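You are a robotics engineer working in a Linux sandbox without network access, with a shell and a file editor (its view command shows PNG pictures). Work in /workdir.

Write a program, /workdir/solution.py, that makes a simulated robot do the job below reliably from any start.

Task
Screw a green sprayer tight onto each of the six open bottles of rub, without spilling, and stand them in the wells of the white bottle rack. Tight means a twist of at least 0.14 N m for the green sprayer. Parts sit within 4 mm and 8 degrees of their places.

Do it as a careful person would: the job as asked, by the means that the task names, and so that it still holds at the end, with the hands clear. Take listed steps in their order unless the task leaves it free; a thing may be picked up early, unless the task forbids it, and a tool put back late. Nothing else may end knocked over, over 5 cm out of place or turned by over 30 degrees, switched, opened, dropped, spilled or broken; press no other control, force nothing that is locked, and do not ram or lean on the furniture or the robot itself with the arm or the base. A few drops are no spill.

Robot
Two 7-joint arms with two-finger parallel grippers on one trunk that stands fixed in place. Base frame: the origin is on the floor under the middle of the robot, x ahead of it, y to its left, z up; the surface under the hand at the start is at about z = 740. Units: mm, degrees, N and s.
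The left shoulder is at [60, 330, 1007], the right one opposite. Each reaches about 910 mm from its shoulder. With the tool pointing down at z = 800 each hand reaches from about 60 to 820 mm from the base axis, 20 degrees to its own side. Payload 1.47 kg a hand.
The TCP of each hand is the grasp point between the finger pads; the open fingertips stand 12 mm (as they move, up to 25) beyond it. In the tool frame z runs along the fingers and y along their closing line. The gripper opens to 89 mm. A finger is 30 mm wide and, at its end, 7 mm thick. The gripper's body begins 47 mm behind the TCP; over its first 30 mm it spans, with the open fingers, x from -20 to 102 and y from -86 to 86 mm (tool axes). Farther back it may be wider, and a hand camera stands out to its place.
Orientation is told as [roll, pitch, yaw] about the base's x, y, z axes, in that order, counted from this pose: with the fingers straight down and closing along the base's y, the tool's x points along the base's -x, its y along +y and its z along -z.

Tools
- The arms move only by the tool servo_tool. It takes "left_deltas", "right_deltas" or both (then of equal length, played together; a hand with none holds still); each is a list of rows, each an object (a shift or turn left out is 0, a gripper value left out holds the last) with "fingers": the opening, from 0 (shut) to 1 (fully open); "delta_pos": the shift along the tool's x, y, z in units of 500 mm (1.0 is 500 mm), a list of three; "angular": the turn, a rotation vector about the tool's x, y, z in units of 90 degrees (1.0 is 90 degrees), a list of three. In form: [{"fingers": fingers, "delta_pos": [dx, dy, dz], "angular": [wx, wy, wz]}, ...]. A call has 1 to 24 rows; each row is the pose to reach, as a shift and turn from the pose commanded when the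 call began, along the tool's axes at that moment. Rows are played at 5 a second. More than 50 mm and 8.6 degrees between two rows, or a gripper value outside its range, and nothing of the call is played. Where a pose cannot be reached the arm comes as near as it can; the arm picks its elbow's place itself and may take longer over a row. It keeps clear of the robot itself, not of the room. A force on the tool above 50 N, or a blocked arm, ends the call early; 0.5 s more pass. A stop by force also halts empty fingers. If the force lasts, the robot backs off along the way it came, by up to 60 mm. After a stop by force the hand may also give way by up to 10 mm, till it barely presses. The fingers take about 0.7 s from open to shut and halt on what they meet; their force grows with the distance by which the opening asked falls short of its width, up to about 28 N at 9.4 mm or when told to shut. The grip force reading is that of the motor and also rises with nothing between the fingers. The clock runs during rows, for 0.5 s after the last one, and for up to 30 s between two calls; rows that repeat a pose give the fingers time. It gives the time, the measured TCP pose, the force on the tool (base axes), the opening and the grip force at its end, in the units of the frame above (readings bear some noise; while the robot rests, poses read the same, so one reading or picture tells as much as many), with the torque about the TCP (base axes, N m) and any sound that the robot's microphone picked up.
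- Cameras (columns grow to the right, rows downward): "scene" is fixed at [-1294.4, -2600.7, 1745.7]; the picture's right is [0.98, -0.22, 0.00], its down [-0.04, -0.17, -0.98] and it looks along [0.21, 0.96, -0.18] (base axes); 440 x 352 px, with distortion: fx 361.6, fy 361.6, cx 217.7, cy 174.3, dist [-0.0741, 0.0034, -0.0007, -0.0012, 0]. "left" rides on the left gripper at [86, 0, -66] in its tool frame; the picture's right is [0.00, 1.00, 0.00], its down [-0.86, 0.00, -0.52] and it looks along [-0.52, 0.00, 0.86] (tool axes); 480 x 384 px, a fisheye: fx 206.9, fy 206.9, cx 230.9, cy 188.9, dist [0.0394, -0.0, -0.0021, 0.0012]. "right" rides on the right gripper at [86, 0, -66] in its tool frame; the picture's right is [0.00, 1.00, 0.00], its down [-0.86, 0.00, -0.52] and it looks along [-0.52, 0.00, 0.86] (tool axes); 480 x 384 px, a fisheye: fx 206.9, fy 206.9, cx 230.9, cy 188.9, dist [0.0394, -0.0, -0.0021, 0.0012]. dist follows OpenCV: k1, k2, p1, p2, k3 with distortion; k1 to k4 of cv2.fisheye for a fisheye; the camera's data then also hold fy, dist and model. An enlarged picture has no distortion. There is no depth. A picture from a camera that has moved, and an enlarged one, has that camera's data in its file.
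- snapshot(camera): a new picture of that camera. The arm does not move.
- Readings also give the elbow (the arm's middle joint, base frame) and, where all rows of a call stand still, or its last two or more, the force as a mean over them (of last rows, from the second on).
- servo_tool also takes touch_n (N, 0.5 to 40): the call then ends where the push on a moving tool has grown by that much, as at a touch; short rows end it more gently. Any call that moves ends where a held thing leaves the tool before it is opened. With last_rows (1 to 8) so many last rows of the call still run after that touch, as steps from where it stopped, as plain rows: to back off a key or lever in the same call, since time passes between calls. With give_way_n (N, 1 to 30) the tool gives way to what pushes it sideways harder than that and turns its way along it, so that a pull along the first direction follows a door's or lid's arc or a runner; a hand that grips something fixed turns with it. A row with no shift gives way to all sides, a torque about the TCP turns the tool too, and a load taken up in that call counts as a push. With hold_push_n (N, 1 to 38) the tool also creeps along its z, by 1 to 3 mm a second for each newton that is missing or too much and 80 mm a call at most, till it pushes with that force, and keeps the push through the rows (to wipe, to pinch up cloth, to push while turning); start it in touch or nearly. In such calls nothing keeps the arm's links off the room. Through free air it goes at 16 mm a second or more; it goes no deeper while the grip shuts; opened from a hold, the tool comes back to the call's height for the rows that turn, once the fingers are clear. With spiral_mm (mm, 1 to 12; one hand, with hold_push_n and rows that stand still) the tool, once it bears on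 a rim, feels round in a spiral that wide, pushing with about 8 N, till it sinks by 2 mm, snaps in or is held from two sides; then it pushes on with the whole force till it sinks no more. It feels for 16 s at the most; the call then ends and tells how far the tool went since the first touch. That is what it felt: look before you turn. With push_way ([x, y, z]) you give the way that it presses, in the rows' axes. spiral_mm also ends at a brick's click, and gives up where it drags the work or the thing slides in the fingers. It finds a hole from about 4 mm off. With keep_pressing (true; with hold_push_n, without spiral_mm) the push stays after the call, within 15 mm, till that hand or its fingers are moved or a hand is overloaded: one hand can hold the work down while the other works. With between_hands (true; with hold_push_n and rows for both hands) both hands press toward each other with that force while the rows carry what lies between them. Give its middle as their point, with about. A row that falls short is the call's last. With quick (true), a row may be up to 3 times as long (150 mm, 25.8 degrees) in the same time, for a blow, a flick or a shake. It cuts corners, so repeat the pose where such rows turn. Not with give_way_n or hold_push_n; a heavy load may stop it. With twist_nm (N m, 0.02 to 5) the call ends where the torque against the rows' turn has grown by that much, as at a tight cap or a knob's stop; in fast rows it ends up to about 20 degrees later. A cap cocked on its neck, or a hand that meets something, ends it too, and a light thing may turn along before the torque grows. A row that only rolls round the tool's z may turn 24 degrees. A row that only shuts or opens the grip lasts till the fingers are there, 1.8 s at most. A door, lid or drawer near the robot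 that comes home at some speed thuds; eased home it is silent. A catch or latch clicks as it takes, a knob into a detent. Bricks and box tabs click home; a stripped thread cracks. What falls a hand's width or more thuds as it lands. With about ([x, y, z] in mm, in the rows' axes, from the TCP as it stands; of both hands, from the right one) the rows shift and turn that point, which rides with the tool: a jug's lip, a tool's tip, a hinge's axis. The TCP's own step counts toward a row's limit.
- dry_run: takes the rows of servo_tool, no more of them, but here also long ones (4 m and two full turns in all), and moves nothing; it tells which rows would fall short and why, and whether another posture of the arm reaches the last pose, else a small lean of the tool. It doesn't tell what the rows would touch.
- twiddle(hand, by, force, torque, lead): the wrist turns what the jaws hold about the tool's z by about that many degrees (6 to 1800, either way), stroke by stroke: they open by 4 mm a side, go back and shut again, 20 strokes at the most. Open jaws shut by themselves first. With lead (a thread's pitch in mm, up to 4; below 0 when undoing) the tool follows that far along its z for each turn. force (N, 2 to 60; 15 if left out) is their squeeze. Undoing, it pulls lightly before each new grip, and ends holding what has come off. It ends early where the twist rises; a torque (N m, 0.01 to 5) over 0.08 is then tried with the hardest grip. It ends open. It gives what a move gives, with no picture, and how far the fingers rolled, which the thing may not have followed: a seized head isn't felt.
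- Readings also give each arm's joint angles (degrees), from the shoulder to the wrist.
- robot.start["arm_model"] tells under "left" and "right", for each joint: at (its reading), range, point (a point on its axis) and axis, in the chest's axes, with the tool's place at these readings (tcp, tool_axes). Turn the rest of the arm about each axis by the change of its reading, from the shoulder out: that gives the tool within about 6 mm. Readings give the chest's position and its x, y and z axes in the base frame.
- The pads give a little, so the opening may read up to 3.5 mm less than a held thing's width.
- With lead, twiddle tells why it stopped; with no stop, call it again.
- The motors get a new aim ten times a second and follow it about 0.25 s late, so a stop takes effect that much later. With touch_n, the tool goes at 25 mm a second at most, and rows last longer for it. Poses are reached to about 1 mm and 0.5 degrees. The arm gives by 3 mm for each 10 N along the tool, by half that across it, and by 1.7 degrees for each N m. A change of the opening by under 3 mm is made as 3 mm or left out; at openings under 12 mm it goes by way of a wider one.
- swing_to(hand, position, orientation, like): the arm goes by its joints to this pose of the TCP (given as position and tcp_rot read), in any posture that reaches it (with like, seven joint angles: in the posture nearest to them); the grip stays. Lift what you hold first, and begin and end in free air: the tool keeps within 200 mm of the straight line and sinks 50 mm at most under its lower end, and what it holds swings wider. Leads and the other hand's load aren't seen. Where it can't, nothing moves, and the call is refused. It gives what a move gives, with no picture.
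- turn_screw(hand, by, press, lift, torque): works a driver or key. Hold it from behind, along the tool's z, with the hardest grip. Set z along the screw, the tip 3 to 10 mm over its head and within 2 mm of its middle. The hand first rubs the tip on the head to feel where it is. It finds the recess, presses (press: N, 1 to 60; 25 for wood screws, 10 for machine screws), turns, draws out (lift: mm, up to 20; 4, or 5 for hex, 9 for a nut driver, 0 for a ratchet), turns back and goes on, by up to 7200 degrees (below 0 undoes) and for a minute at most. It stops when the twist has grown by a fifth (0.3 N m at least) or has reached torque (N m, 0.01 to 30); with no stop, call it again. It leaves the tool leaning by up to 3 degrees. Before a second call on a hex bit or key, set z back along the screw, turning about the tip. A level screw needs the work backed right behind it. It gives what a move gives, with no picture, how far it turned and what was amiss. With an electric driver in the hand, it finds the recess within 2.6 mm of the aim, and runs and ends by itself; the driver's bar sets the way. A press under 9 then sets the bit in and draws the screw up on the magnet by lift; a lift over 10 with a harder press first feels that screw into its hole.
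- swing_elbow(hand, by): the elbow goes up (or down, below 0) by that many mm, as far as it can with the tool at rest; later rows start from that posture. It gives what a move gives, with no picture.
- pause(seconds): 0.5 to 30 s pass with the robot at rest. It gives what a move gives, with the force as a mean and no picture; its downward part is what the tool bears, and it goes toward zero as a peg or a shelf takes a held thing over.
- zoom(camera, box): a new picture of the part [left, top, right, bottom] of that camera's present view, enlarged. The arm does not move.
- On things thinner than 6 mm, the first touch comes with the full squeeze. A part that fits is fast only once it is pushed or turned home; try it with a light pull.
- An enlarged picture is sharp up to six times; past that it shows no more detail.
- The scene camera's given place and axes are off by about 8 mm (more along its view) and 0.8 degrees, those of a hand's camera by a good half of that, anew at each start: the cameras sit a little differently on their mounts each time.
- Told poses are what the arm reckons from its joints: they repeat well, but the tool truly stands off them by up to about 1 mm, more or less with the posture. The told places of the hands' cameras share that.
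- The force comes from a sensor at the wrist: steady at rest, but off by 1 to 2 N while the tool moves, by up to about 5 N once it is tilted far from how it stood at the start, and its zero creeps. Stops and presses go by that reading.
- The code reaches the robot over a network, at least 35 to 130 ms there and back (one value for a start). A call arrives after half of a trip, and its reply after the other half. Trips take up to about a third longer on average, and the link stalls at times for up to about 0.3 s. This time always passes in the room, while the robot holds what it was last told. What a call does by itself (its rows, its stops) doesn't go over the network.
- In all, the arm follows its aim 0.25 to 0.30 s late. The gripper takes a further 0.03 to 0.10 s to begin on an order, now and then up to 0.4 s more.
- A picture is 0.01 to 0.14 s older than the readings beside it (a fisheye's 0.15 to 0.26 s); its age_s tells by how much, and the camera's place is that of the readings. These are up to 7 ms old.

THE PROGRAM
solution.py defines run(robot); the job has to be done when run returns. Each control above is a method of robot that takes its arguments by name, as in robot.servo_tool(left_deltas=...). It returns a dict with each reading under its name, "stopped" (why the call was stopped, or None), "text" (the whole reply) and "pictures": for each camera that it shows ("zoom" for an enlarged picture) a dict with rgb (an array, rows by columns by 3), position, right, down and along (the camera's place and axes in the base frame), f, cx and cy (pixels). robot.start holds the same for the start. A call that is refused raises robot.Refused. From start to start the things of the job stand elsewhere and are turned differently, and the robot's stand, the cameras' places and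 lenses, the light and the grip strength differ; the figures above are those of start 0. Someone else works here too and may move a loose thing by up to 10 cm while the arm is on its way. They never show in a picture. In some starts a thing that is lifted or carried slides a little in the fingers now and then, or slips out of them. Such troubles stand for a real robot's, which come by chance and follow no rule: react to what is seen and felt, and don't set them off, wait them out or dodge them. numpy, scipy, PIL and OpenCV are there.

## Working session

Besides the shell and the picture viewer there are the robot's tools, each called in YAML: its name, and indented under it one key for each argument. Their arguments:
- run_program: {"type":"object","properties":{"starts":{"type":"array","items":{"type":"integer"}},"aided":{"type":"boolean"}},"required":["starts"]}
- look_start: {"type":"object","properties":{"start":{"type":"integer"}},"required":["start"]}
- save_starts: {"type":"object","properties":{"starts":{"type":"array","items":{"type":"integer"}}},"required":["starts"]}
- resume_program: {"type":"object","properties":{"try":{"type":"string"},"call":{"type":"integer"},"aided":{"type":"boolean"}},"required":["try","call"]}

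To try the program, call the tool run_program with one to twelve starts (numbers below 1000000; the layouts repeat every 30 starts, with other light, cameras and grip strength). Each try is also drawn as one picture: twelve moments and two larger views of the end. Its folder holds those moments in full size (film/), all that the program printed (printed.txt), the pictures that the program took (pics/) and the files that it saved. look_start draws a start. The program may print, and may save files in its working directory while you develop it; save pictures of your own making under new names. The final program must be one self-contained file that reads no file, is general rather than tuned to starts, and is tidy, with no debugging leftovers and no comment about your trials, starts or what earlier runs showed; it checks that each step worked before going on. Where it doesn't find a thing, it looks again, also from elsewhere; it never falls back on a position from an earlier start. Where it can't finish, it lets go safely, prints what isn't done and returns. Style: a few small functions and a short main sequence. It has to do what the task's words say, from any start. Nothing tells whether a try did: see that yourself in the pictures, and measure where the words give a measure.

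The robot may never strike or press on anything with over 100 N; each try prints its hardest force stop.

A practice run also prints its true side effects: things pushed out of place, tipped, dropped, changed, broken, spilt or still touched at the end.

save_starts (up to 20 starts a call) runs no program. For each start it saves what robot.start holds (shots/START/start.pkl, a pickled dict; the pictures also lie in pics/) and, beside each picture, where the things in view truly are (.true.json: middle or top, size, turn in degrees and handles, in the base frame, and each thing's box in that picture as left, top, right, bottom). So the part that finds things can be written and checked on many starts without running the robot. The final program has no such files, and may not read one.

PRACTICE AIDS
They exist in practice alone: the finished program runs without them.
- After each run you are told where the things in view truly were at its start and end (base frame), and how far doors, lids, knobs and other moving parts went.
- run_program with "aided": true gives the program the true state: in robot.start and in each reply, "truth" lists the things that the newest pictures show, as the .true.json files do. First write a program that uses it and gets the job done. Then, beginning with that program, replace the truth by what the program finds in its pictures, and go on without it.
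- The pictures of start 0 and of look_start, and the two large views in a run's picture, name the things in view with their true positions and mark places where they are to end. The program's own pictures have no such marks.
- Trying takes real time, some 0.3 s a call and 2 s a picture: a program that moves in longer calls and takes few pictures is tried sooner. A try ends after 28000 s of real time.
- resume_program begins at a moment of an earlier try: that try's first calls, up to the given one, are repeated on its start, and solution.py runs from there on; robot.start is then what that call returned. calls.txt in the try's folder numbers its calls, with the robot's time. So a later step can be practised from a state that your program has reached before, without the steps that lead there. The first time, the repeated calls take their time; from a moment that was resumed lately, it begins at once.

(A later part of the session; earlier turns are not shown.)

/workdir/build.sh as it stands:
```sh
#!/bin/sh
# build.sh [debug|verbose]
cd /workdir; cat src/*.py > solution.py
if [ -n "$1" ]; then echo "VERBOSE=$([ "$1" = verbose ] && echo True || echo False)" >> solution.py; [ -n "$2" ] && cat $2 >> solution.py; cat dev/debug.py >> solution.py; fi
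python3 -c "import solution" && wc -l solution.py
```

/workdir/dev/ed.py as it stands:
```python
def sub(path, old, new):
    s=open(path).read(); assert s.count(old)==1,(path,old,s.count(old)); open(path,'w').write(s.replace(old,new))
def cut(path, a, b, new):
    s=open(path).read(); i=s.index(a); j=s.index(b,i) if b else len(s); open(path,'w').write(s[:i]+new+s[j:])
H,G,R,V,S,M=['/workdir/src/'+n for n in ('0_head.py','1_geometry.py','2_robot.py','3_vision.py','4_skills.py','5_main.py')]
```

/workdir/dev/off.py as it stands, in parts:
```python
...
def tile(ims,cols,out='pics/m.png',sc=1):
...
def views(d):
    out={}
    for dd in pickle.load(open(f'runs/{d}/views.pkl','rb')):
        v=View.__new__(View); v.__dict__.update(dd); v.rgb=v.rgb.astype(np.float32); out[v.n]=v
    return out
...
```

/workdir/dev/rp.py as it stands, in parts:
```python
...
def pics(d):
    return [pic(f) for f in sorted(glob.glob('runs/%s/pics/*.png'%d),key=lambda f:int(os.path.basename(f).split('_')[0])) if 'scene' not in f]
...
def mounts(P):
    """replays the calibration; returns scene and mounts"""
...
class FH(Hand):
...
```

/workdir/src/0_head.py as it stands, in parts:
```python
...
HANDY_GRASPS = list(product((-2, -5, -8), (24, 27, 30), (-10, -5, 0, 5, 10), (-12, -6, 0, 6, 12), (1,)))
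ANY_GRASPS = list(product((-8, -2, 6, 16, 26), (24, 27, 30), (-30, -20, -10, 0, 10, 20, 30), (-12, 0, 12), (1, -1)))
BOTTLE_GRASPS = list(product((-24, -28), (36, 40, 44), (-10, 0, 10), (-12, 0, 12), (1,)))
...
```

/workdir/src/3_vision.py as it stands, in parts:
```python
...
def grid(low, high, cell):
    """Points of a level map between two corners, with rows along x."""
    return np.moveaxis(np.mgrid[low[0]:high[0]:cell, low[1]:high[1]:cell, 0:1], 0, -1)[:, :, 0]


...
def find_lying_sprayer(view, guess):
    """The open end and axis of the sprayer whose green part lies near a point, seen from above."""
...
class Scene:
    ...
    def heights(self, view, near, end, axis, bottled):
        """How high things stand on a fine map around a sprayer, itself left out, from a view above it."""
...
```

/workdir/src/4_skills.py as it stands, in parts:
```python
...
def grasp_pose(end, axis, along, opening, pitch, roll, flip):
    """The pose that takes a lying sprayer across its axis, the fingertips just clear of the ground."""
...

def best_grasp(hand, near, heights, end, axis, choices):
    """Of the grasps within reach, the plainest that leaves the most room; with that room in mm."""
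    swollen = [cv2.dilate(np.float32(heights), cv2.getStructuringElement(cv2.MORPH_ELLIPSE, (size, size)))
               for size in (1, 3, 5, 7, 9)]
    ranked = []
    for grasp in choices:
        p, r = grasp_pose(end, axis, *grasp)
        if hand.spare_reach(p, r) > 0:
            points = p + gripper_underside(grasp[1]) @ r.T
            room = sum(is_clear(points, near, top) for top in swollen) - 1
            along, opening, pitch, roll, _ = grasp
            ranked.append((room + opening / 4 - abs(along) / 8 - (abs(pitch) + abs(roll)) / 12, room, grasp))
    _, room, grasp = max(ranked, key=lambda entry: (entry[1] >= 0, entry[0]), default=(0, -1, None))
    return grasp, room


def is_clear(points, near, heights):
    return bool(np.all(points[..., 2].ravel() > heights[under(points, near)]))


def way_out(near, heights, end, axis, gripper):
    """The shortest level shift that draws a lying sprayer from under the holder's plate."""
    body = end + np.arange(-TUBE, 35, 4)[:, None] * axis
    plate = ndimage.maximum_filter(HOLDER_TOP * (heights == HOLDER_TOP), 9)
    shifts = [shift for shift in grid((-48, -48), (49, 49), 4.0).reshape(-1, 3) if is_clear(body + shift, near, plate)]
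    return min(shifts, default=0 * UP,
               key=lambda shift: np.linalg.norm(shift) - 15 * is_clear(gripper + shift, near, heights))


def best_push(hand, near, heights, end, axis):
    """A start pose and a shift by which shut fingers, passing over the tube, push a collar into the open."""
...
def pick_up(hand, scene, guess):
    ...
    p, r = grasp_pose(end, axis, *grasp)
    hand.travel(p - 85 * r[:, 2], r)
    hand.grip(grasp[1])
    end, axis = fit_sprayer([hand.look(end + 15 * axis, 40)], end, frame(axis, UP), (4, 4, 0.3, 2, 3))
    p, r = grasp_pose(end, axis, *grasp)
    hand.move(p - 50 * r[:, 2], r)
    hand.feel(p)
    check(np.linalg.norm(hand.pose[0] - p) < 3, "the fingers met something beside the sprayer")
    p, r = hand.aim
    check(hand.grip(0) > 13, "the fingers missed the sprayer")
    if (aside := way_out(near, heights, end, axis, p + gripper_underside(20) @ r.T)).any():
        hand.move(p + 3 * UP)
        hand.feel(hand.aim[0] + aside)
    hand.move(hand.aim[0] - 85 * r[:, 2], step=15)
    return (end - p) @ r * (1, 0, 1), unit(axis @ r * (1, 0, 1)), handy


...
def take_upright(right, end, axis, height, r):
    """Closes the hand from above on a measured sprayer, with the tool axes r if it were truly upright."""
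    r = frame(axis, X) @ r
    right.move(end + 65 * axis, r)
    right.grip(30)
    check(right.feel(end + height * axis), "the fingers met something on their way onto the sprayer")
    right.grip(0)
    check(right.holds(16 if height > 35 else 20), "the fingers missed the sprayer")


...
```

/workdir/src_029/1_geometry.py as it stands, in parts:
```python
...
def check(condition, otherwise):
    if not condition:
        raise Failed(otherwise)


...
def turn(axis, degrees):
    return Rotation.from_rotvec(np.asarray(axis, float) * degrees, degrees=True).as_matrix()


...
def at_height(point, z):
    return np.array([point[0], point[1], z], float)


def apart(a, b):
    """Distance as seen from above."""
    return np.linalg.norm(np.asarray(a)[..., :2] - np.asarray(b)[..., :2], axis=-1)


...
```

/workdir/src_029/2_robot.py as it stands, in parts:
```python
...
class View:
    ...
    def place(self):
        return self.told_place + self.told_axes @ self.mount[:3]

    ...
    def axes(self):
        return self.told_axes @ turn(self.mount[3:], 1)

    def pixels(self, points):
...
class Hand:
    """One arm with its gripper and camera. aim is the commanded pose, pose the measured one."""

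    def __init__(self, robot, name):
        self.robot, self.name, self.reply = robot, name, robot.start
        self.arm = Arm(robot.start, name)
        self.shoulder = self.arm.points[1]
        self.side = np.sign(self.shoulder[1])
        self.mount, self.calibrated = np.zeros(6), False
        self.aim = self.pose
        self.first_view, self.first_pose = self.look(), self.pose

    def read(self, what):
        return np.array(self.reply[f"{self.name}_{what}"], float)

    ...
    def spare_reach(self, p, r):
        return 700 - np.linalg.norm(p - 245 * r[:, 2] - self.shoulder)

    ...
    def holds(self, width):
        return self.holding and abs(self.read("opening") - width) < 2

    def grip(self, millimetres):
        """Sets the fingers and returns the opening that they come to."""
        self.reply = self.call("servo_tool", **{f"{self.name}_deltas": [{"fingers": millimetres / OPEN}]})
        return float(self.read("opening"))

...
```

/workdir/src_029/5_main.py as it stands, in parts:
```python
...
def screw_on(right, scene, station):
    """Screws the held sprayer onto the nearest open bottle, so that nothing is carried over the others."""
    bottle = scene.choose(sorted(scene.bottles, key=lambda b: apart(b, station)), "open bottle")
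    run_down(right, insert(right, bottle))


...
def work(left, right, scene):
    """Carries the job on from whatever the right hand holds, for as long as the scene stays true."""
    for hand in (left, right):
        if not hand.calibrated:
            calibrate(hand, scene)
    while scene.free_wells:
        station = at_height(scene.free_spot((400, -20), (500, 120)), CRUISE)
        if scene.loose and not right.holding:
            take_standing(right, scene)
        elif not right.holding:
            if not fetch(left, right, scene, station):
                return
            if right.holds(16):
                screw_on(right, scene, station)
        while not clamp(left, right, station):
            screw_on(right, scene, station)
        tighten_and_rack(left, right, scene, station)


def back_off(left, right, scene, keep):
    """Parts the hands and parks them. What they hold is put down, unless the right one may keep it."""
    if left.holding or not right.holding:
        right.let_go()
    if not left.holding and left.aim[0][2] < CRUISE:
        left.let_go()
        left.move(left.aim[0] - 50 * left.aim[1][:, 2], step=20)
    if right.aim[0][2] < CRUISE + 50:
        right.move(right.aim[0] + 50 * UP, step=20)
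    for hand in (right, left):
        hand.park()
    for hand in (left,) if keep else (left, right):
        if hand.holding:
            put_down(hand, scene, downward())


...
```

run_program:
  starts: [21,51,81,125]
  aided: true

```text
start 21: the program ran to its end; ended at 302 s after 180 calls; force stops 0; side effects: none; picture: runs/032_start21/film.png
truly, at the start (base frame, mm): white bottle rack middle [399.0, -41.0, 750.0], turned 4.0 degrees; open bottle of rub middle [412.0, -218.0, 771.0], turned -41.0 degrees; open bottle of rub middle [472.0, -216.0, 771.0], turned 6.0 degrees; open bottle of rub middle [532.0, -213.0, 771.0], turned 53.0 degrees; open bottle of rub middle [409.0, -160.0, 771.0], turned 100.0 degrees; open bottle of rub middle [469.0, -158.0, 771.0], turned 147.0 degrees; open bottle of rub middle [529.0, -155.0, 771.0], turned -166.0 degrees; green sprayer middle [525.0, -37.0, 752.0], turned -70.0 degrees; green sprayer middle [577.0, 157.0, 752.0], turned 176.0 degrees; green sprayer middle [528.0, 87.0, 752.0], turned -107.0 degrees; green sprayer middle [369.0, 55.0, 752.0], turned -137.0 degrees; green sprayer middle [616.0, 274.0, 752.0], turned -28.0 degrees; green sprayer middle [413.0, 78.0, 752.0], turned -99.0 degrees; pink sprayer holder middle [505.0, 195.0, 764.0], turned -90.0 degrees; small blue tray middle [471.0, -187.0, 747.0], turned -88.0 degrees; capping leaflet middle [718.0, -36.0, 873.0], turned -88.0 degrees
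truly, at the end (base frame, mm): white bottle rack middle [399.0, -41.0, 750.0], turned 4.0 degrees; open bottle of rub middle [412.0, -218.0, 771.0], turned -41.0 degrees; open bottle of rub middle [472.0, -216.0, 771.0], turned 6.0 degrees; open bottle of rub middle [532.0, -213.0, 771.0], turned 53.0 degrees; open bottle of rub middle [409.0, -160.0, 771.0], turned 100.0 degrees; open bottle of rub middle [469.0, -158.0, 771.0], turned 147.0 degrees; open bottle of rub middle [529.0, -155.0, 771.0], turned -166.0 degrees; green sprayer middle [525.0, -37.0, 752.0], turned -70.0 degrees; green sprayer middle [360.0, 141.0, 752.0], turned 32.0 degrees; green sprayer middle [528.0, 87.0, 752.0], turned -107.0 degrees; green sprayer middle [369.0, 55.0, 752.0], turned -137.0 degrees; green sprayer middle [616.0, 274.0, 752.0], turned -28.0 degrees; green sprayer middle [413.0, 78.0, 752.0], turned -99.0 degrees; drip pan middle [539.0, 485.0, 750.0], turned -90.0 degrees; pink sprayer holder middle [505.0, 195.0, 764.0], turned -90.0 degrees; small blue tray middle [471.0, -187.0, 747.0], turned -88.0 degrees
Looking again, because a sprayer had to be pushed into the open first.
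enough
real 357 s

start 51: the program ran to its end; ended at 463 s after 271 calls; force stops 0; side effects: none; picture: runs/032_start51/film.png
truly, at the start (base frame, mm): white bottle rack middle [399.0, -41.0, 750.0], turned 4.0 degrees; open bottle of rub middle [412.0, -218.0, 771.0], turned -41.0 degrees; open bottle of rub middle [472.0, -216.0, 771.0], turned 6.0 degrees; open bottle of rub middle [532.0, -213.0, 771.0], turned 53.0 degrees; open bottle of rub middle [409.0, -160.0, 771.0], turned 100.0 degrees; open bottle of rub middle [469.0, -158.0, 771.0], turned 147.0 degrees; open bottle of rub middle [529.0, -155.0, 771.0], turned -166.0 degrees; green sprayer middle [525.0, -37.0, 752.0], turned -70.0 degrees; green sprayer middle [577.0, 157.0, 752.0], turned 176.0 degrees; green sprayer middle [528.0, 87.0, 752.0], turned -107.0 degrees; green sprayer middle [369.0, 55.0, 752.0], turned -137.0 degrees; green sprayer middle [616.0, 274.0, 752.0], turned -28.0 degrees; green sprayer middle [413.0, 78.0, 752.0], turned -99.0 degrees; pink sprayer holder middle [505.0, 195.0, 764.0], turned -90.0 degrees; small blue tray middle [471.0, -187.0, 747.0], turned -88.0 degrees; capping leaflet middle [718.0, -36.0, 873.0], turned -88.0 degrees
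truly, at the end (base frame, mm): white bottle rack middle [399.0, -41.0, 750.0], turned 4.0 degrees; open bottle of rub middle [412.0, -218.0, 771.0], turned -41.0 degrees; open bottle of rub middle [472.0, -216.0, 771.0], turned 6.0 degrees; open bottle of rub middle [532.0, -213.0, 771.0], turned 53.0 degrees; open bottle of rub middle [409.0, -160.0, 771.0], turned 100.0 degrees; open bottle of rub middle [469.0, -158.0, 771.0], turned 147.0 degrees; open bottle of rub middle [529.0, -155.0, 771.0], turned -166.0 degrees; green sprayer middle [525.0, -37.0, 752.0], turned -70.0 degrees; green sprayer middle [352.0, 145.0, 752.0], turned 33.0 degrees; green sprayer middle [528.0, 87.0, 752.0], turned -107.0 degrees; green sprayer middle [369.0, 55.0, 752.0], turned -137.0 degrees; green sprayer middle [616.0, 274.0, 752.0], turned -28.0 degrees; green sprayer middle [413.0, 78.0, 752.0], turned -99.0 degrees; drip pan middle [539.0, 485.0, 750.0], turned -90.0 degrees; pink sprayer holder middle [505.0, 195.0, 764.0], turned -90.0 degrees; small blue tray middle [471.0, -187.0, 747.0], turned -88.0 degrees
Looking again, because a sprayer had to be pushed into the open first.
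Looking again, because the fingers missed the sprayer.
Looking again, because the fingers missed the sprayer.
enough
real 500 s

start 81: the program ran to its end; ended at 294 s after 180 calls; force stops 0; side effects: none; picture: runs/032_start81/film.png
truly, at the start (base frame, mm): white bottle rack middle [399.0, -41.0, 750.0], turned 4.0 degrees; open bottle of rub middle [412.0, -218.0, 771.0], turned -41.0 degrees; open bottle of rub middle [472.0, -216.0, 771.0], turned 6.0 degrees; open bottle of rub middle [532.0, -213.0, 771.0], turned 53.0 degrees; open bottle of rub middle [409.0, -160.0, 771.0], turned 100.0 degrees; open bottle of rub middle [469.0, -158.0, 771.0], turned 147.0 degrees; open bottle of rub middle [529.0, -155.0, 771.0], turned -166.0 degrees; green sprayer middle [525.0, -37.0, 752.0], turned -70.0 degrees; green sprayer middle [577.0, 157.0, 752.0], turned 176.0 degrees; green sprayer middle [528.0, 87.0, 752.0], turned -107.0 degrees; green sprayer middle [369.0, 55.0, 752.0], turned -137.0 degrees; green sprayer middle [616.0, 274.0, 752.0], turned -28.0 degrees; green sprayer middle [413.0, 78.0, 752.0], turned -99.0 degrees; pink sprayer holder middle [505.0, 195.0, 764.0], turned -90.0 degrees; small blue tray middle [471.0, -187.0, 747.0], turned -88.0 degrees; capping leaflet middle [718.0, -36.0, 873.0], turned -88.0 degrees
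truly, at the end (base frame, mm): white bottle rack middle [399.0, -41.0, 750.0], turned 4.0 degrees; open bottle of rub middle [412.0, -218.0, 771.0], turned -41.0 degrees; open bottle of rub middle [472.0, -216.0, 771.0], turned 6.0 degrees; open bottle of rub middle [532.0, -213.0, 771.0], turned 53.0 degrees; open bottle of rub middle [409.0, -160.0, 771.0], turned 100.0 degrees; open bottle of rub middle [469.0, -158.0, 771.0], turned 147.0 degrees; open bottle of rub middle [529.0, -155.0, 771.0], turned -166.0 degrees; green sprayer middle [525.0, -37.0, 752.0], turned -70.0 degrees; green sprayer middle [356.0, 159.0, 752.0], turned 147.0 degrees; green sprayer middle [528.0, 87.0, 752.0], turned -107.0 degrees; green sprayer middle [369.0, 55.0, 752.0], turned -137.0 degrees; green sprayer middle [616.0, 274.0, 752.0], turned -28.0 degrees; green sprayer middle [413.0, 78.0, 752.0], turned -99.0 degrees; drip pan middle [539.0, 485.0, 750.0], turned -90.0 degrees; pink sprayer holder middle [505.0, 195.0, 764.0], turned -90.0 degrees; small blue tray middle [471.0, -187.0, 747.0], turned -88.0 degrees
Looking again, because a sprayer had to be pushed into the open first.
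enough
real 343 s

start 125: the program ran to its end; ended at 597 s after 366 calls; force stops 0; side effects: none; picture: runs/032_start125/film.png
truly, at the start (base frame, mm): white bottle rack middle [377.0, 107.0, 750.0], turned -179.0 degrees; open bottle of rub middle [447.0, -143.0, 771.0], turned -35.0 degrees; open bottle of rub middle [507.0, -135.0, 771.0], turned 12.0 degrees; open bottle of rub middle [566.0, -127.0, 771.0], turned 59.0 degrees; open bottle of rub middle [439.0, -86.0, 771.0], turned 106.0 degrees; open bottle of rub middle [499.0, -77.0, 771.0], turned 153.0 degrees; open bottle of rub middle [558.0, -69.0, 771.0], turned -160.0 degrees; green sprayer middle [639.0, 67.0, 752.0], turned -67.0 degrees; green sprayer middle [642.0, 419.0, 752.0], turned -153.0 degrees; green sprayer middle [410.0, 205.0, 752.0], turned -65.0 degrees; green sprayer middle [534.0, 14.0, 752.0], turned -172.0 degrees; green sprayer middle [513.0, 443.0, 752.0], turned -164.0 degrees; green sprayer middle [482.0, 279.0, 752.0], turned 41.0 degrees; small blue tray middle [503.0, -106.0, 747.0], turned -82.0 degrees; pink sprayer holder middle [568.0, 303.0, 764.0], turned -91.0 degrees
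truly, at the end (base frame, mm): white bottle rack middle [377.0, 107.0, 750.0], turned -179.0 degrees; open bottle of rub middle [447.0, -143.0, 771.0], turned -35.0 degrees; open bottle of rub middle [507.0, -135.0, 771.0], turned 12.0 degrees; open bottle of rub middle [566.0, -127.0, 771.0], turned 59.0 degrees; open bottle of rub middle [439.0, -86.0, 771.0], turned 106.0 degrees; open bottle of rub middle [499.0, -77.0, 771.0], turned 153.0 degrees; open bottle of rub middle [558.0, -69.0, 771.0], turned -160.0 degrees; green sprayer middle [639.0, 67.0, 752.0], turned -67.0 degrees; green sprayer middle [642.0, 419.0, 752.0], turned -153.0 degrees; green sprayer middle [358.0, -11.0, 752.0], turned 112.0 degrees; green sprayer middle [534.0, 14.0, 752.0], turned -172.0 degrees; green sprayer middle [513.0, 443.0, 752.0], turned -164.0 degrees; green sprayer middle [520.0, 107.0, 752.0], turned -75.0 degrees; pink sprayer holder middle [568.0, 303.0, 764.0], turned -91.0 degrees; drip pan middle [589.0, 585.0, 750.0], turned -90.0 degrees; small blue tray middle [503.0, -106.0, 747.0], turned -82.0 degrees
Looking again, because a sprayer had to be pushed into the open first.
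Looking again, because a sprayer had to be pushed into the open first.
Looking again, because the right hand's swing_to was refused: it found no way there; nothing moved.
Looking again, because the left hand met something on its way to the bottle.
Looking again, because the left hand met something on its way to the bottle.
enough
real 725 s
```

```bash
cd /workdir; for s in 21 51 81 125; do echo == $s; grep -v "on_a_bottle\|back_off\|calibrate\|dark_disc\|survey" runs/032_start$s/log.txt | cut -c1-170 | grep -v "best_grasp\|put_down\|way_out"; done
```

```text
== 21
  c89-89 t142 r176 fit_sprayer -> ([576.  156.3 752.3],[-0.213, -0.969, -0.126]) | true [577.0, 157.0, 752.0] tilt 97
  push [576.  156.3 752.3] [-0.2 -1.  -0.1] [575.2 174.  782.4] [  8.2 -46.3   0. ] angle to axis 24
  !! c86-94 t156 pick_up(left,[576. 146. 751.]) failed: a sprayer had to be pushed into the open first
  c131-131 t220 r264 fit_sprayer -> ([583.7 120.7 752.3],[-0.351, -0.928, -0.127]) | true [585.0, 122.0, 752.0] tilt 97
  c136-136 t227 r271 fit_sprayer -> ([583.8 120.6 752. ],[-0.352, -0.925, -0.144]) | true [585.0, 122.0, 752.0] tilt 97
  c128-142 t235 r283 pick_up(left,[580. 110. 751.]) -> ([ 5.9  0.  15.5],[-0.99, -0.0, 0.144],False)
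      c146 left servo_tool TOUCH  [360.3, 147.9, 767.8] F [-0.2, 0.0, 0.0] M [0.01, -0.02, 0.01] op 20.1 g 27.6 rot [-0.1, 0.0, 90.0]
== 51
  c89-89 t146 r178 fit_sprayer -> ([578.3 154.2 752.7],[-0.207, -0.97, -0.127]) | true [577.0, 157.0, 752.0] tilt 97
  push [578.3 154.2 752.7] [-0.2 -1.  -0.1] [577.6 171.9 782.8] [  8.2 -46.3   0. ] angle to axis 23
      c94 left servo_tool TOUCH  [585.7, 135.4, 785.9] F [-0.4, -0.1, -0.1] M [0.01, -0.06, 0.01] op 0.0 g 21.9 rot [0.0, 0.1, 10.0]
  !! c86-94 t160 pick_up(left,[576. 144. 751.]) failed: a sprayer had to be pushed into the open first
  c131-131 t222 r266 fit_sprayer -> ([581.5 127.1 752.6],[-0.368, -0.921, -0.13]) | true [581.0, 130.0, 752.0] tilt 97
  c136-136 t229 r274 fit_sprayer -> ([581.1 127.5 750.6],[-0.365, -0.925, -0.108]) | true [581.0, 130.0, 752.0] tilt 97
  !! c128-139 t234 pick_up(left,[576. 116. 751.]) failed: the fingers missed the sprayer
  c178-178 t302 r349 fit_sprayer -> ([583.  128.5 752.6],[-0.414, -0.901, -0.126]) | true [583.0, 129.0, 752.0] tilt 97
  c183-183 t310 r355 fit_sprayer -> ([583.3 128.5 751.8],[-0.411, -0.904, -0.121]) | true [583.0, 129.0, 752.0] tilt 97
  !! c174-186 t316 pick_up(right,[578. 116. 751.]) failed: the fingers missed the sprayer
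  c222-222 t382 r426 fit_sprayer -> ([591.2 133.  752.7],[-0.519, -0.845, -0.129]) | true [591.0, 136.0, 752.0] tilt 97
  c227-227 t389 r431 fit_sprayer -> ([591.4 133.  751.5],[-0.517, -0.846, -0.129]) | true [591.0, 136.0, 752.0] tilt 97
  c219-233 t397 r441 pick_up(left,[586. 126. 751.]) -> ([ 5.3  0.  23. ],[-0.888, -0.0, 0.46],False)
      c237 left servo_tool TOUCH  [360.2, 143.3, 773.3] F [-0.9, 0.0, -0.1] M [0.0, -0.11, -0.01] op 20.0 g 27.0 rot [12.5, -19.4, 84.3]
== 81
  c89-89 t140 r169 fit_sprayer -> ([576.4 155.5 752.4],[-0.214, -0.969, -0.127]) | true [577.0, 157.0, 752.0] tilt 97
  push [576.4 155.5 752.4] [-0.2 -1.  -0.1] [575.7 173.2 782.5] [  8.2 -46.3   0. ] angle to axis 24
  !! c86-94 t153 pick_up(left,[574. 144. 751.]) failed: a sprayer had to be pushed into the open first
  c131-131 t215 r254 fit_sprayer -> ([584.5 121.  752.4],[-0.48, -0.868, -0.128]) | true [586.0, 123.0, 752.0] tilt 97
  c136-136 t221 r261 fit_sprayer -> ([584.9 120.8 751.6],[-0.479, -0.867, -0.138]) | true [586.0, 123.0, 752.0] tilt 97
  c128-142 t229 r271 pick_up(left,[578. 112. 751.]) -> ([-7.6 -0.  23.6],[-0.952, 0.0, 0.307],False)
      c146 left servo_tool TOUCH  [360.2, 148.0, 772.8] F [0.0, 0.2, -0.2] M [-0.03, 0.03, 0.01] op 20.0 g 27.5 rot [12.1, -9.6, 86.4]
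== 125
  c88-88 t138 r171 fit_sprayer -> ([413.2 205.7 752.4],[0.985, -0.116, -0.127]) | true [410.0, 205.0, 752.0] tilt 97
  push [413.2 205.7 752.4] [ 1.  -0.1 -0.1] [396.4 200.7 782.5] [26.6  4.7  0. ] angle to axis 18
      c93 left servo_tool TOUCH  [411.0, 202.9, 783.2] F [-0.3, 0.0, -0.1] M [-0.01, -0.05, -0.01] op 0.0 g 18.8 rot [0.0, 0.0, -80.0]
  !! c85-93 t149 pick_up(left,[424. 204. 751.]) failed: a sprayer had to be pushed into the open first
  c131-131 t207 r251 fit_sprayer -> ([425.2 205.9 752.4],[0.984, -0.133, -0.121]) | true [424.0, 205.0, 752.0] tilt 97
  c136-136 t215 r260 fit_sprayer -> ([425.3 206.4 751.7],[0.98, -0.133, -0.149]) | true [424.0, 205.0, 752.0] tilt 97
  c127-142 t223 r271 pick_up(right,[438. 204. 751.]) -> ([-2.   0.  15.8],[-0.989, -0.0, 0.149],False)
      c146 right servo_tool TOUCH  [362.1, -11.9, 766.8] F [-0.3, 0.2, 0.1] M [-0.01, 0.04, 0.01] op 19.9 g 28.6 rot [0.0, 0.0, 90.1]
  c183-183 t299 r355 fit_sprayer -> ([484.6 278.9 752.4],[0.848, -0.515, -0.126]) | true [482.0, 279.0, 752.0] tilt 97
  push [484.6 278.9 752.4] [ 0.8 -0.5 -0.1] [494.  251.  782.5] [-16.1  44.2   0. ] angle to axis 141
      c188 left servo_tool TOUCH  [479.5, 291.7, 784.4] F [0.4, 0.4, 1.7] M [-0.05, -0.01, 0.0] op 0.0 g 22.8 rot [0.1, -0.1, 19.9]
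  !! c180-188 t312 pick_up(left,[492. 274. 751.]) failed: a sprayer had to be pushed into the open first
  c226-226 t377 r432 fit_sprayer -> ([479.6 267.7 752.5],[0.967, -0.224, -0.124]) | true [478.0, 267.0, 752.0] tilt 97
  c231-231 t385 r438 fit_sprayer -> ([479.6 268.1 752. ],[0.966, -0.224, -0.132]) | true [478.0, 267.0, 752.0] tilt 97
  c222-237 t393 r450 pick_up(right,[490. 266. 751.]) -> ([-2.  0. 20.],[-0.991, -0.0, 0.132],False)
  c275-275 t455 r540 fit_sprayer -> ([421.9   3.1 983.1],[0.005, 0.003, 1.0]) | true [423.0, 3.0, 982.0] tilt 97
  c273-275 t455 r540 hang -> 18.68
      c278 left servo_tool TOUCH  [422.1, 45.2, 950.3] F [2.6, 0.9, 2.3] M [0.38, 0.01, -0.24] op 49.9 g 0.9 rot [-170.7, -89.8, 80.8]
  !! c269-278 t459 clamp(left,right,[422.   2. 975.]) failed: the left hand met something on its way to the bottle
  c319-319 t524 r652 fit_sprayer -> ([455.6   6.9 983.7],[0.002, 0.009, 1.0]) | true [456.0, 7.0, 982.0] tilt 97
  c317-319 t524 r652 hang -> 18.40
      c322 left servo_tool TOUCH  [457.1, 47.9, 951.0] F [1.7, 0.3, 2.5] M [0.4, 0.0, -0.21] op 49.9 g 0.2 rot [-90.8, -90.0, 0.6]
  !! c312-322 t529 clamp(left,right,[456.   6. 975.]) failed: the left hand met something on its way to the bottle
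      c333 right servo_tool TOUCH  [519.9, 110.3, 771.0] F [0.1, 0.2, 0.2] M [-0.07, 0.08, -0.01] op 19.9 g 27.6 rot [-0.1, 0.0, 0.0]
```

```bash
cd /workdir; grep "best_grasp\|pick_up" runs/032_start51/log.txt runs/032_start21/log.txt runs/032_start81/log.txt | cut -c1-150; grep -h "best_grasp" runs/026*/log.txt runs/031*/log.txt | sed 's/.*-> //' | sort | uniq -c | sort -rn | head -50 | tr '\n' ' '; python3 - <<'EOF'
exec(open('dev/off.py').read())
V=views('032_start51'); tile([V[k].rgb for k in (131,136,178,183)],4,sc=.66)
EOF
```

```text
runs/032_start51/log.txt:  c89-89 t146 r178 best_grasp -> ((-2,30,0,0,1),-1)
runs/032_start51/log.txt:  c89-89 t146 r178 best_grasp -> ((-2,30,0,0,1),-1)
runs/032_start51/log.txt:  !! c86-94 t160 pick_up(left,[576. 144. 751.]) failed: a sprayer had to be pushed into the open first
runs/032_start51/log.txt:  c131-131 t222 r266 best_grasp -> ((-2,30,0,0,1),-1)
runs/032_start51/log.txt:  c131-131 t222 r266 best_grasp -> ((26,24,-30,-12,-1),3)
runs/032_start51/log.txt:  !! c128-139 t234 pick_up(left,[576. 116. 751.]) failed: the fingers missed the sprayer
runs/032_start51/log.txt:  c178-178 t302 r349 best_grasp -> ((-2,30,0,0,1),-1)
runs/032_start51/log.txt:  c178-178 t302 r349 best_grasp -> ((26,27,-30,-12,-1),4)
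runs/032_start51/log.txt:  !! c174-186 t316 pick_up(right,[578. 116. 751.]) failed: the fingers missed the sprayer
runs/032_start51/log.txt:  c222-222 t382 r426 best_grasp -> ((-2,30,0,0,1),-1)
runs/032_start51/log.txt:  c222-222 t382 r426 best_grasp -> ((6,24,-20,12,1),3)
runs/032_start51/log.txt:  c219-233 t397 r441 pick_up(left,[586. 126. 751.]) -> ([ 5.3  0.  23. ],[-0.888, -0.0, 0.46],False)
runs/032_start21/log.txt:  c89-89 t142 r176 best_grasp -> ((-2,30,0,0,1),-1)
runs/032_start21/log.txt:  c89-89 t142 r176 best_grasp -> ((-2,30,0,0,1),-1)
runs/032_start21/log.txt:  !! c86-94 t156 pick_up(left,[576. 146. 751.]) failed: a sprayer had to be pushed into the open first
runs/032_start21/log.txt:  c131-131 t220 r264 best_grasp -> ((-2,24,10,0,1),0)
runs/032_start21/log.txt:  c131-131 t220 r264 best_grasp -> ((6,24,0,0,1),1)
runs/032_start21/log.txt:  c128-142 t235 r283 pick_up(left,[580. 110. 751.]) -> ([ 5.9  0.  15.5],[-0.99, -0.0, 0.144],False)
runs/032_start81/log.txt:  c89-89 t140 r169 best_grasp -> ((-2,30,0,0,1),-1)
runs/032_start81/log.txt:  c89-89 t140 r169 best_grasp -> ((-2,30,0,0,1),-1)
runs/032_start81/log.txt:  !! c86-94 t153 pick_up(left,[574. 144. 751.]) failed: a sprayer had to be pushed into the open first
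runs/032_start81/log.txt:  c131-131 t215 r254 best_grasp -> ((-8,24,-10,12,1),1)
runs/032_start81/log.txt:  c128-142 t229 r271 pick_up(left,[578. 112. 751.]) -> ([-7.6 -0.  23.6],[-0.952, 0.0, 0.307],False)
     72 ((-2,30,0,0,1),4)      20 ((-2,30,0,0,1),-1)       4 ((-8,24,-10,-12,1),0)       2 ((26,30,0,-12,1),4)       2 ((16,30,0,0,1),4)       2 ((-2,30,10,0,1),-1)       2 ((-2,30,-10,0,-1),-1)       1 ((6,30,0,0,1),4)       1 ((6,30,0,0,1),3)       1 ((6,30,0,0,1),-1)       1 ((6,27,0,0,1),4)       1 ((26,27,0,12,1),4)       1 ((26,27,0,0,1),-1)       1 ((16,24,-10,0,1),0)       1 ((-8,24,-5,-12,1),2)       1 ((-2,30,5,12,1),4)       1 ((-2,30,5,12,1),3)       1 ((-2,30,5,0,1),4)       1 ((-2,30,5,0,1),-1)       1 ((-2,30,10,-12,1),4)       1 ((-2,30,0,12,1),2)       1 ((-2,30,0,0,-1),4)       1 ((-2,30,0,-6,1),4)       1 ((-2,30,0,-12,1),4)       1 ((-2,30,0,-12,1),-1)       1 ((-2,30,-10,-6,1),4)       1 ((-2,27,10,12,-1),0)       1 ((-2,27,-5,12,1),-1)       1 ((-2,24,10,12,1),4)       1 ((-2,24,0,0,1),1)       1 ((-2,24,-5,-12,1),2)       1 ((-2,24,-10,-12,1),3) 
```

View /workdir/pics/m.png

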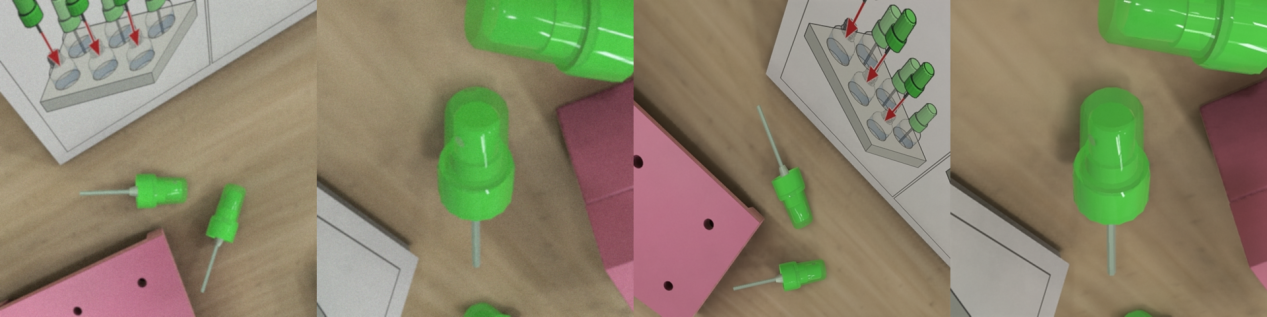

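```bash
cd /workdir; python3 - <<'EOF'
exec(open('dev/off.py').read())
end=np.array([500,0,752.3]); axis=turn(Y,7)@X
def cover(g):
    p,r=grasp_pose(end,axis,*g); q=(end+np.arange(0,34)[:,None]*axis-p)@r
    return int(np.sum((abs(q[:,0])<15)&(q[:,2]<23)))
for g in [(26,24,-30,-12,-1),(26,27,-30,-12,-1),(6,24,-20,12,1),(-8,24,-10,12,1),(26,30,0,-12,1),(26,27,0,12,1),(16,24,-10,0,1),(-2,27,10,12,-1),(-8,24,-10,-12,1),(-2,30,20,-12,-1),(-2,30,0,0,1)]: print(g,cover(g))
print(np.bincount([cover(g) for g in HANDY_GRASPS])); print(np.bincount([cover(g) for g in ANY_GRASPS]))
print([g for g in HANDY_GRASPS if cover(g)<5])
EOF
```

```text
(26, 24, -30, -12, -1) 0
(26, 27, -30, -12, -1) 0
(6, 24, -20, 12, 1) 2
(-8, 24, -10, 12, 1) 1
(26, 30, 0, -12, 1) 16
(26, 27, 0, 12, 1) 19
(16, 24, -10, 0, 1) 27
(-2, 27, 10, 12, -1) 3
(-8, 24, -10, -12, 1) 1
(-2, 30, 20, -12, -1) 0
(-2, 30, 0, 0, 1) 14
[ 4  4  4  4  2  0  2  4 65  6  8 63  0  2 57]
[146  22  12   8  16  16  42  24  80  30   8  10  10   4  64   6  20   0   6  10   0   4  44  18   0   0   0  10   0   4   0  16]
[(-2, 24, -10, -12, 1), (-2, 24, -10, 12, 1), (-2, 27, -10, -12, 1), (-2, 27, -10, 12, 1), (-2, 30, -10, -12, 1), (-2, 30, -10, 12, 1), (-5, 24, -10, -12, 1), (-5, 24, -10, 12, 1), (-5, 27, -10, -12, 1), (-5, 27, -10, 12, 1), (-5, 30, -10, -12, 1), (-5, 30, -10, 12, 1), (-8, 24, -10, -12, 1), (-8, 24, -10, 12, 1), (-8, 27, -10, -12, 1), (-8, 27, -10, 12, 1), (-8, 30, -10, -12, 1), (-8, 30, -10, 12, 1)]
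```

```bash
cd /workdir; python3 - <<'EOF'
exec(open('dev/off.py').read())
end=np.array([500,0,752.3]); axis=turn(Y,7)@X
def depth(g):
    p,r=grasp_pose(end,axis,*g); q=(end+np.arange(1,32)[:,None]*axis-p)@r
    return float(np.max((25-q[:,2])-100*(abs(q[:,0])>14)))
for g in [(26,24,-30,-12,-1),(26,27,-30,-12,-1),(6,24,-20,12,1),(-8,24,-10,12,1),(26,30,0,-12,1),(26,27,0,12,1),(16,24,-10,0,1),(-2,27,10,12,-1),(-8,24,-10,-12,1),(-2,30,20,-12,-1),(-2,30,0,0,1)]: print(g,round(depth(g),1))
print(np.histogram([depth(g) for g in HANDY_GRASPS],np.arange(-5,10))[0]); print(np.histogram([depth(g) for g in ANY_GRASPS],np.arange(-5,10))[0])
end=np.array([500,0,755.]); axis=X
print(np.round([depth(g) for g in BOTTLE_GRASPS[:9]]))
EOF
```

```text
(26, 24, -30, -12, -1) -3.6
(26, 27, -30, -12, -1) -3.9
(6, 24, -20, 12, 1) 2.4
(-8, 24, -10, 12, 1) 1.9
(26, 30, 0, -12, 1) 3.8
(26, 27, 0, 12, 1) 4.1
(16, 24, -10, 0, 1) 9.4
(-2, 27, 10, 12, -1) 2.5
(-8, 24, -10, -12, 1) 1.9
(-2, 30, 20, -12, -1) -0.8
(-2, 30, 0, 0, 1) 9.7
[ 0  0  0  0  0  0  8 10 22 42 43 40 30 15]
[  4  20  16  14  20  22  60  50  62 108  86  30  18  42]
[-99. -94. -99. -93. -88. -93. -86. -80. -86.]
```

```bash
cd /workdir; python3 - <<'EOF'
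exec(open('dev/off.py').read())
end=np.array([500,0,752.3]); axis=turn(Y,7)@X
def depth(g):
    p,r=grasp_pose(end,axis,*g); q=(end+np.arange(1,32)[:,None]*axis-p)@r
    return float(np.max((25-q[:,2])-100*(abs(q[:,0])>14)))
for roll in (0,6,12):
  print('roll',roll)
  for a in (-8,-2,6,16,26): print(a,np.array([depth((a,27,p,roll,1)) for p in range(-30,31,10)]).round(1))
EOF
```

```text
roll 0
-8 [-1.6  1.9  5.7  9.7  9.   9.2  9.6]
-2 [1.1 3.9 6.7 9.7 8.3 8.4 8.8]
6 [4.8 6.5 8.  9.7 7.3 7.3 7.7]
16 [9.4 9.7 9.4 9.6 6.1 6.  6.3]
26 [9.2 8.4 8.2 8.3 4.4 2.7 1. ]
roll 6
-8 [-4.  -0.3  3.6  7.6  6.9  6.9  7.2]
-2 [-1.3  1.7  4.6  7.6  6.2  6.2  6.4]
6 [2.4 4.2 5.9 7.6 5.2 5.1 5.2]
16 [7.  7.5 7.3 7.5 3.9 3.8 3.8]
26 [ 6.8  6.2  6.1  6.2  2.2  0.5 -1.5]
roll 12
-8 [-6.3 -2.4  1.6  5.6  4.8  4.8  4.9]
-2 [-3.6 -0.5  2.5  5.5  4.1  4.   4. ]
6 [0.1 2.1 3.9 5.5 3.1 2.9 2.9]
16 [4.7 5.3 5.2 5.4 1.8 1.6 1.4]
26 [ 4.5  4.   4.   4.1  0.1 -1.8 -3.9]
```

```bash
cd /workdir; cat > /tmp/e.py <<'EOF'
exec(open('dev/ed.py').read())
sub(S,'''def best_grasp(''','''def bites(p, r, end, axis):
    """Whether the pads reach past the middle of a sprayer's green part."""
    x, _, z = ((end + np.arange(1, 32)[:, None] * axis - p) @ r).T
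    return np.any((abs(x) < 14) & (z < 23.5))


def best_grasp(''')
sub(S,'''        if hand.spare_reach(p, r) > 0:
''','''        if hand.spare_reach(p, r) > 0 and (grasp in BOTTLE_GRASPS or bites(p, r, end, axis)):
''')
sub(S,'''    p, r = hand.aim
    check(hand.grip(0) > 13''','''    (p, r), hand.from_above = hand.aim, False
    check(hand.grip(0) > 13''')
sub(S,'''    right.grip(0)
    check(right.holds(16 if height > 35 else 20)''','''    right.grip(0)
    right.from_above = True
    check(right.holds(16 if height > 35 else 20)''')
sub(R,'''        self.mount, self.calibrated = np.zeros(6), False
''','''        self.mount, self.calibrated, self.from_above = np.zeros(6), False, False
''')
sub(R,'''    """One arm with its gripper and camera. aim is the commanded pose, pose the measured one."""
''','''    """One arm with its gripper and camera.

    aim is the commanded pose and pose the measured one; from_above is whether it took a sprayer along its axis.
    """
''')
sub(M,'''    for hand in (left,) if keep else (left, right):
        if hand.holding:
''','''    for hand in (left, right):
        if hand.holding and not (keep and hand.from_above):
''')
sub(M,'''What they hold is put down, unless the right one may keep it.''','''What they hold is put down, unless it is upright and may be kept.''')
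sub(M,'''            if right.holds(16):
                screw_on(right, scene, station)
        while''','''            if right.holds(16):
                screw_on(right, scene, station)
        while''')
# order helper before use
s=open(S).read(); i=s.index('def is_clear('); j=s.index('def way_out('); blk=s[i:j]; s=s[:i]+s[j:]; s=s.replace('def bites(',blk+'def bites(',1); open(S,'w').write(s)
EOF
python3 /tmp/e.py; ./build.sh; cat > /tmp/t.py <<'EOF'
exec(open('dev/rp.py').read())
import os
# every overhead sprayer view of the clean batches: what would be planned now
for d in sorted(os.listdir('runs')):
    if not d.startswith(('029','030')): continue
    P=pics(d); sc,M=mounts(P); sc.bottles0=sc.bottles; out=[]
    seen=[]
    for v in P:
        if v.bend is None and v.n>100 and abs(v.place[2]-1041)<2.5 and v.axes[2,2]<-.8:
            g=at_height(v.place,751)
            if any(apart(g,s)<10 for s in seen): continue
            seen.append(g); v.mount=M['left']
            c=[p for p in sc.lying if np.all(abs(v.pixels(p)-240)<60)]
            if not c: continue
            try: end,axis=find_lying_sprayer(v,c[0])
            except Failed: continue
            near=grid(end-150,end+150,1.); h=sc.heights(v,near,end,axis,False); hand=FH('left')
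            gr=best_grasp(hand,near,h,end,axis,HANDY_GRASPS)
            if gr[1]<1:
                gr=best_grasp(hand,near,h,end,axis,ANY_GRASPS); t=''
                if gr[1]<0:
                    try: t=best_push(hand,near,h,end,axis)[2]
                    except Failed: t='NO PUSH'
                out.append((end[:2].round().tolist(),gr,t))
    print(d,out,flush=True)
EOF
timeout 570 python3 /tmp/t.py
```

```text
1052 solution.py
029_start120 [([415.0, 64.0], ((6, 30, 0, 12, 1), 4), '')]
029_start121 []
029_start122 [([597.0, -176.0], ((26, 30, 0, -12, 1), 4), '')]
029_start123 []
029_start124 [([587.0, 64.0], ((6, 30, 0, -12, 1), 4), '')]
029_start125 []
029_start126 []
029_start127 []
029_start128 []
029_start129 [([556.0, 249.0], ((16, 30, 0, 0, 1), 4), '')]
029_start130 []
029_start131 [([308.0, 1.0], ((16, 30, 0, -12, 1), 4), '')]
030_start132 [([385.0, 56.0], ((6, 24, -10, -12, 1), 1), '')]
030_start133 [([524.0, 273.0], ((-2, 30, 0, 0, 1), -1), array([30.21, 36.  ,  0.  ])), ([524.0, 273.0], ((16, 30, 0, 0, 1), 4), ''), ([647.0, 114.0], ((-2, 30, 0, 0, -1), 4), '')]
030_start134 [([414.0, 226.0], ((26, 30, 0, 0, 1), 4), ''), ([572.0, 292.0], ((-2, 30, 0, 0, 1), -1), array([ 11.63, -65.98,   0.  ]))]
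030_start135 [([455.0, 96.0], ((6, 27, -30, -12, -1), 1), '')]
030_start136 [([474.0, 260.0], ((6, 27, 0, 0, 1), 4), ''), ([628.0, 142.0], ((26, 30, -10, 0, -1), 4), '')]
030_start137 []
030_start138 []
030_start139 [([687.0, 128.0], ((16, 30, 0, 0, 1), 4), '')]
030_start140 []
030_start141 [([529.0, 83.0], ((16, 30, 0, 0, 1), 4), ''), ([576.0, 153.0], ((-2, 30, 0, 0, 1), -1), array([ -0., -67.,   0.]))]
030_start142 []
030_start143 [([555.0, 251.0], ((6, 27, 0, 0, 1), 4), '')]
```

```bash
cd /workdir; awk 'length>118 {print FILENAME": "FNR": "length}' src/*.py; python3 -m pyflakes solution.py 2>&1 | head; sed -n '/^def gripper_underside/,/^def put_down/p' src/4_skills.py
```

```text
src/4_skills.py: 85: 119
python3.13: No module named pyflakes
def gripper_underside(opening):
    """Points on the gripper's outline, in tool axes."""
    finger = [(0, 25), (3, 25), (7, 25), (10, 12), (13.5, 12), (17, -21), (28, -30), (39, -39), (50, -47)]
    points = [(x, side * (opening / 2 + y), z) for x in range(-15, 16, 3) for y, z in finger for side in (-1, 1)]
    points += [(x, y, -44) for x in (-20, 25) for y in range(-54, 55, 9)]
    points += [(x, y, z) for x, z in ((-58, -76), (50, -55), (80, -58), (113, -58)) for y in (-14, 0, 14)]
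    return np.array(points)


def grasp_pose(end, axis, along, opening, pitch, roll, flip):
    """The pose that takes a lying sprayer across its axis, the fingertips just clear of the ground."""
    ground = min(end[2] - 11, end[2] + 34 * axis[2] - 7)
    ground = TABLE if ground < TABLE + 5 else ground
    r = turn(axis, roll) @ frame(-UP, -flip * axis) @ turn(Y, pitch)
    p = end + along * axis
    lowest = (p + gripper_underside(opening) @ r.T)[:, 2].min()
    return p - r[:, 2] * (lowest - ground - 2.5) / r[2, 2], r


def is_clear(points, near, heights):
    return bool(np.all(points[..., 2].ravel() > heights[under(points, near)]))


def bites(p, r, end, axis):
    """Whether the pads reach past the middle of a sprayer's green part."""
    x, _, z = ((end + np.arange(1, 32)[:, None] * axis - p) @ r).T
    return np.any((abs(x) < 14) & (z < 23.5))


def best_grasp(hand, near, heights, end, axis, choices):
    """Of the grasps within reach, the plainest that leaves the most room; with that room in mm."""
    swollen = [cv2.dilate(np.float32(heights), cv2.getStructuringElement(cv2.MORPH_ELLIPSE, (size, size)))
               for size in (1, 3, 5, 7, 9)]
    ranked = []
    for grasp in choices:
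        p, r = grasp_pose(end, axis, *grasp)
        if hand.spare_reach(p, r) > 0 and (grasp in BOTTLE_GRASPS or bites(p, r, end, axis)):
            points = p + gripper_underside(grasp[1]) @ r.T
            room = sum(is_clear(points, near, top) for top in swollen) - 1
            along, opening, pitch, roll, _ = grasp
            ranked.append((room + opening / 4 - abs(along) / 8 - (abs(pitch) + abs(roll)) / 12, room, grasp))
    _, room, grasp = max(ranked, key=lambda entry: (entry[1] >= 0, entry[0]), default=(0, -1, None))
    return grasp, room


def way_out(near, heights, end, axis, gripper):
    """The shortest level shift that draws a lying sprayer from under the holder's plate."""
    body = end + np.arange(-TUBE, 35, 4)[:, None] * axis
    plate = ndimage.maximum_filter(HOLDER_TOP * (heights == HOLDER_TOP), 9)
    shifts = [shift for shift in grid((-48, -48), (49, 49), 4.0).reshape(-1, 3) if is_clear(body + shift, near, plate)]
    return min(shifts, default=0 * UP,
               key=lambda shift: np.linalg.norm(shift) - 15 * is_clear(gripper + shift, near, heights))


def best_push(hand, near, heights, end, axis):
    """A start pose and a shift by which shut fingers, passing over the tube, push a collar into the open."""
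    swollen, room = ndimage.maximum_filter(heights, 5), ndimage.distance_transform_edt(heights <= TABLE)
    green, pushes = end + np.outer((7, 18, 30), axis), []
    for yaw, beside, aside, length in product(range(0, 360, 10), (-90, 90), range(-10, 11, 5), (20, 40, 60)):
        r, way = downward(yaw + beside), turn(UP, yaw) @ X
        p, path = green[0] - 24 * way + aside * r[:, 0] + 31 * UP, np.linspace(0, length, 13)[:, None, None] * way
        spare = room[under(green + path, near)].reshape(-1, 3)
        if (np.all(spare >= np.minimum(spare[0], 9)) and hand.spare_reach(p, r) > 0
                and is_clear(p + gripper_underside(0) @ r.T + path, near, swollen)):
            pushes.append((min(spare[-1, 0], 40) - length / 10 - abs(aside) / 3, p, r, (length + 7) * way))
    check(pushes, "there is no room for the fingers beside a sprayer")
    return max(pushes, key=lambda entry: entry[0])[1:]


def push(hand, p, r, shift):
    hand.travel(p + 60 * UP, r)
    hand.grip(0)
    if hand.feel(p):
        hand.feel(p + shift, force=8)


def pick_up(hand, scene, guess):
    """Takes a lying sprayer, or the bottle that it is on.

    Returns the sprayer's open end and axis in tool axes, and whether this grasp can hand it on.
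    """
    above = hand.look_down(guess, 90, hand.facing(guess, 180), CRUISE)
    end, axis = find_lying_sprayer(above, guess)
    bottled, near = on_a_bottle(above, end, axis), grid(end - 150, end + 150, 1.0)
    heights = scene.heights(above, near, end, axis, bottled)
    grasp, room = best_grasp(hand, near, heights, end, axis, BOTTLE_GRASPS if bottled else HANDY_GRASPS)
    handy = room >= 1 and hand.name == "left"
    if not handy:
        grasp, room = best_grasp(hand, near, heights, end, axis, BOTTLE_GRASPS * bottled + ANY_GRASPS)
    if room < 0:
        push(hand, *best_push(hand, near, heights, end, axis))
        raise Failed("a sprayer had to be pushed into the open first")

    p, r = grasp_pose(end, axis, *grasp)
    hand.travel(p - 85 * r[:, 2], r)
    hand.grip(grasp[1])
    end, axis = fit_sprayer([hand.look(end + 15 * axis, 40)], end, frame(axis, UP), (4, 4, 0.3, 2, 3))
    p, r = grasp_pose(end, axis, *grasp)
    hand.move(p - 50 * r[:, 2], r)
    hand.feel(p)
    check(np.linalg.norm(hand.pose[0] - p) < 3, "the fingers met something beside the sprayer")
    (p, r), hand.from_above = hand.aim, False
    check(hand.grip(0) > 13, "the fingers missed the sprayer")
    if (aside := way_out(near, heights, end, axis, p + gripper_underside(20) @ r.T)).any():
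        hand.move(p + 3 * UP)
        hand.feel(hand.aim[0] + aside)
    hand.move(hand.aim[0] - 85 * r[:, 2], step=15)
    return (end - p) @ r * (1, 0, 1), unit(axis @ r * (1, 0, 1)), handy


def put_down(hand, scene, r):
```

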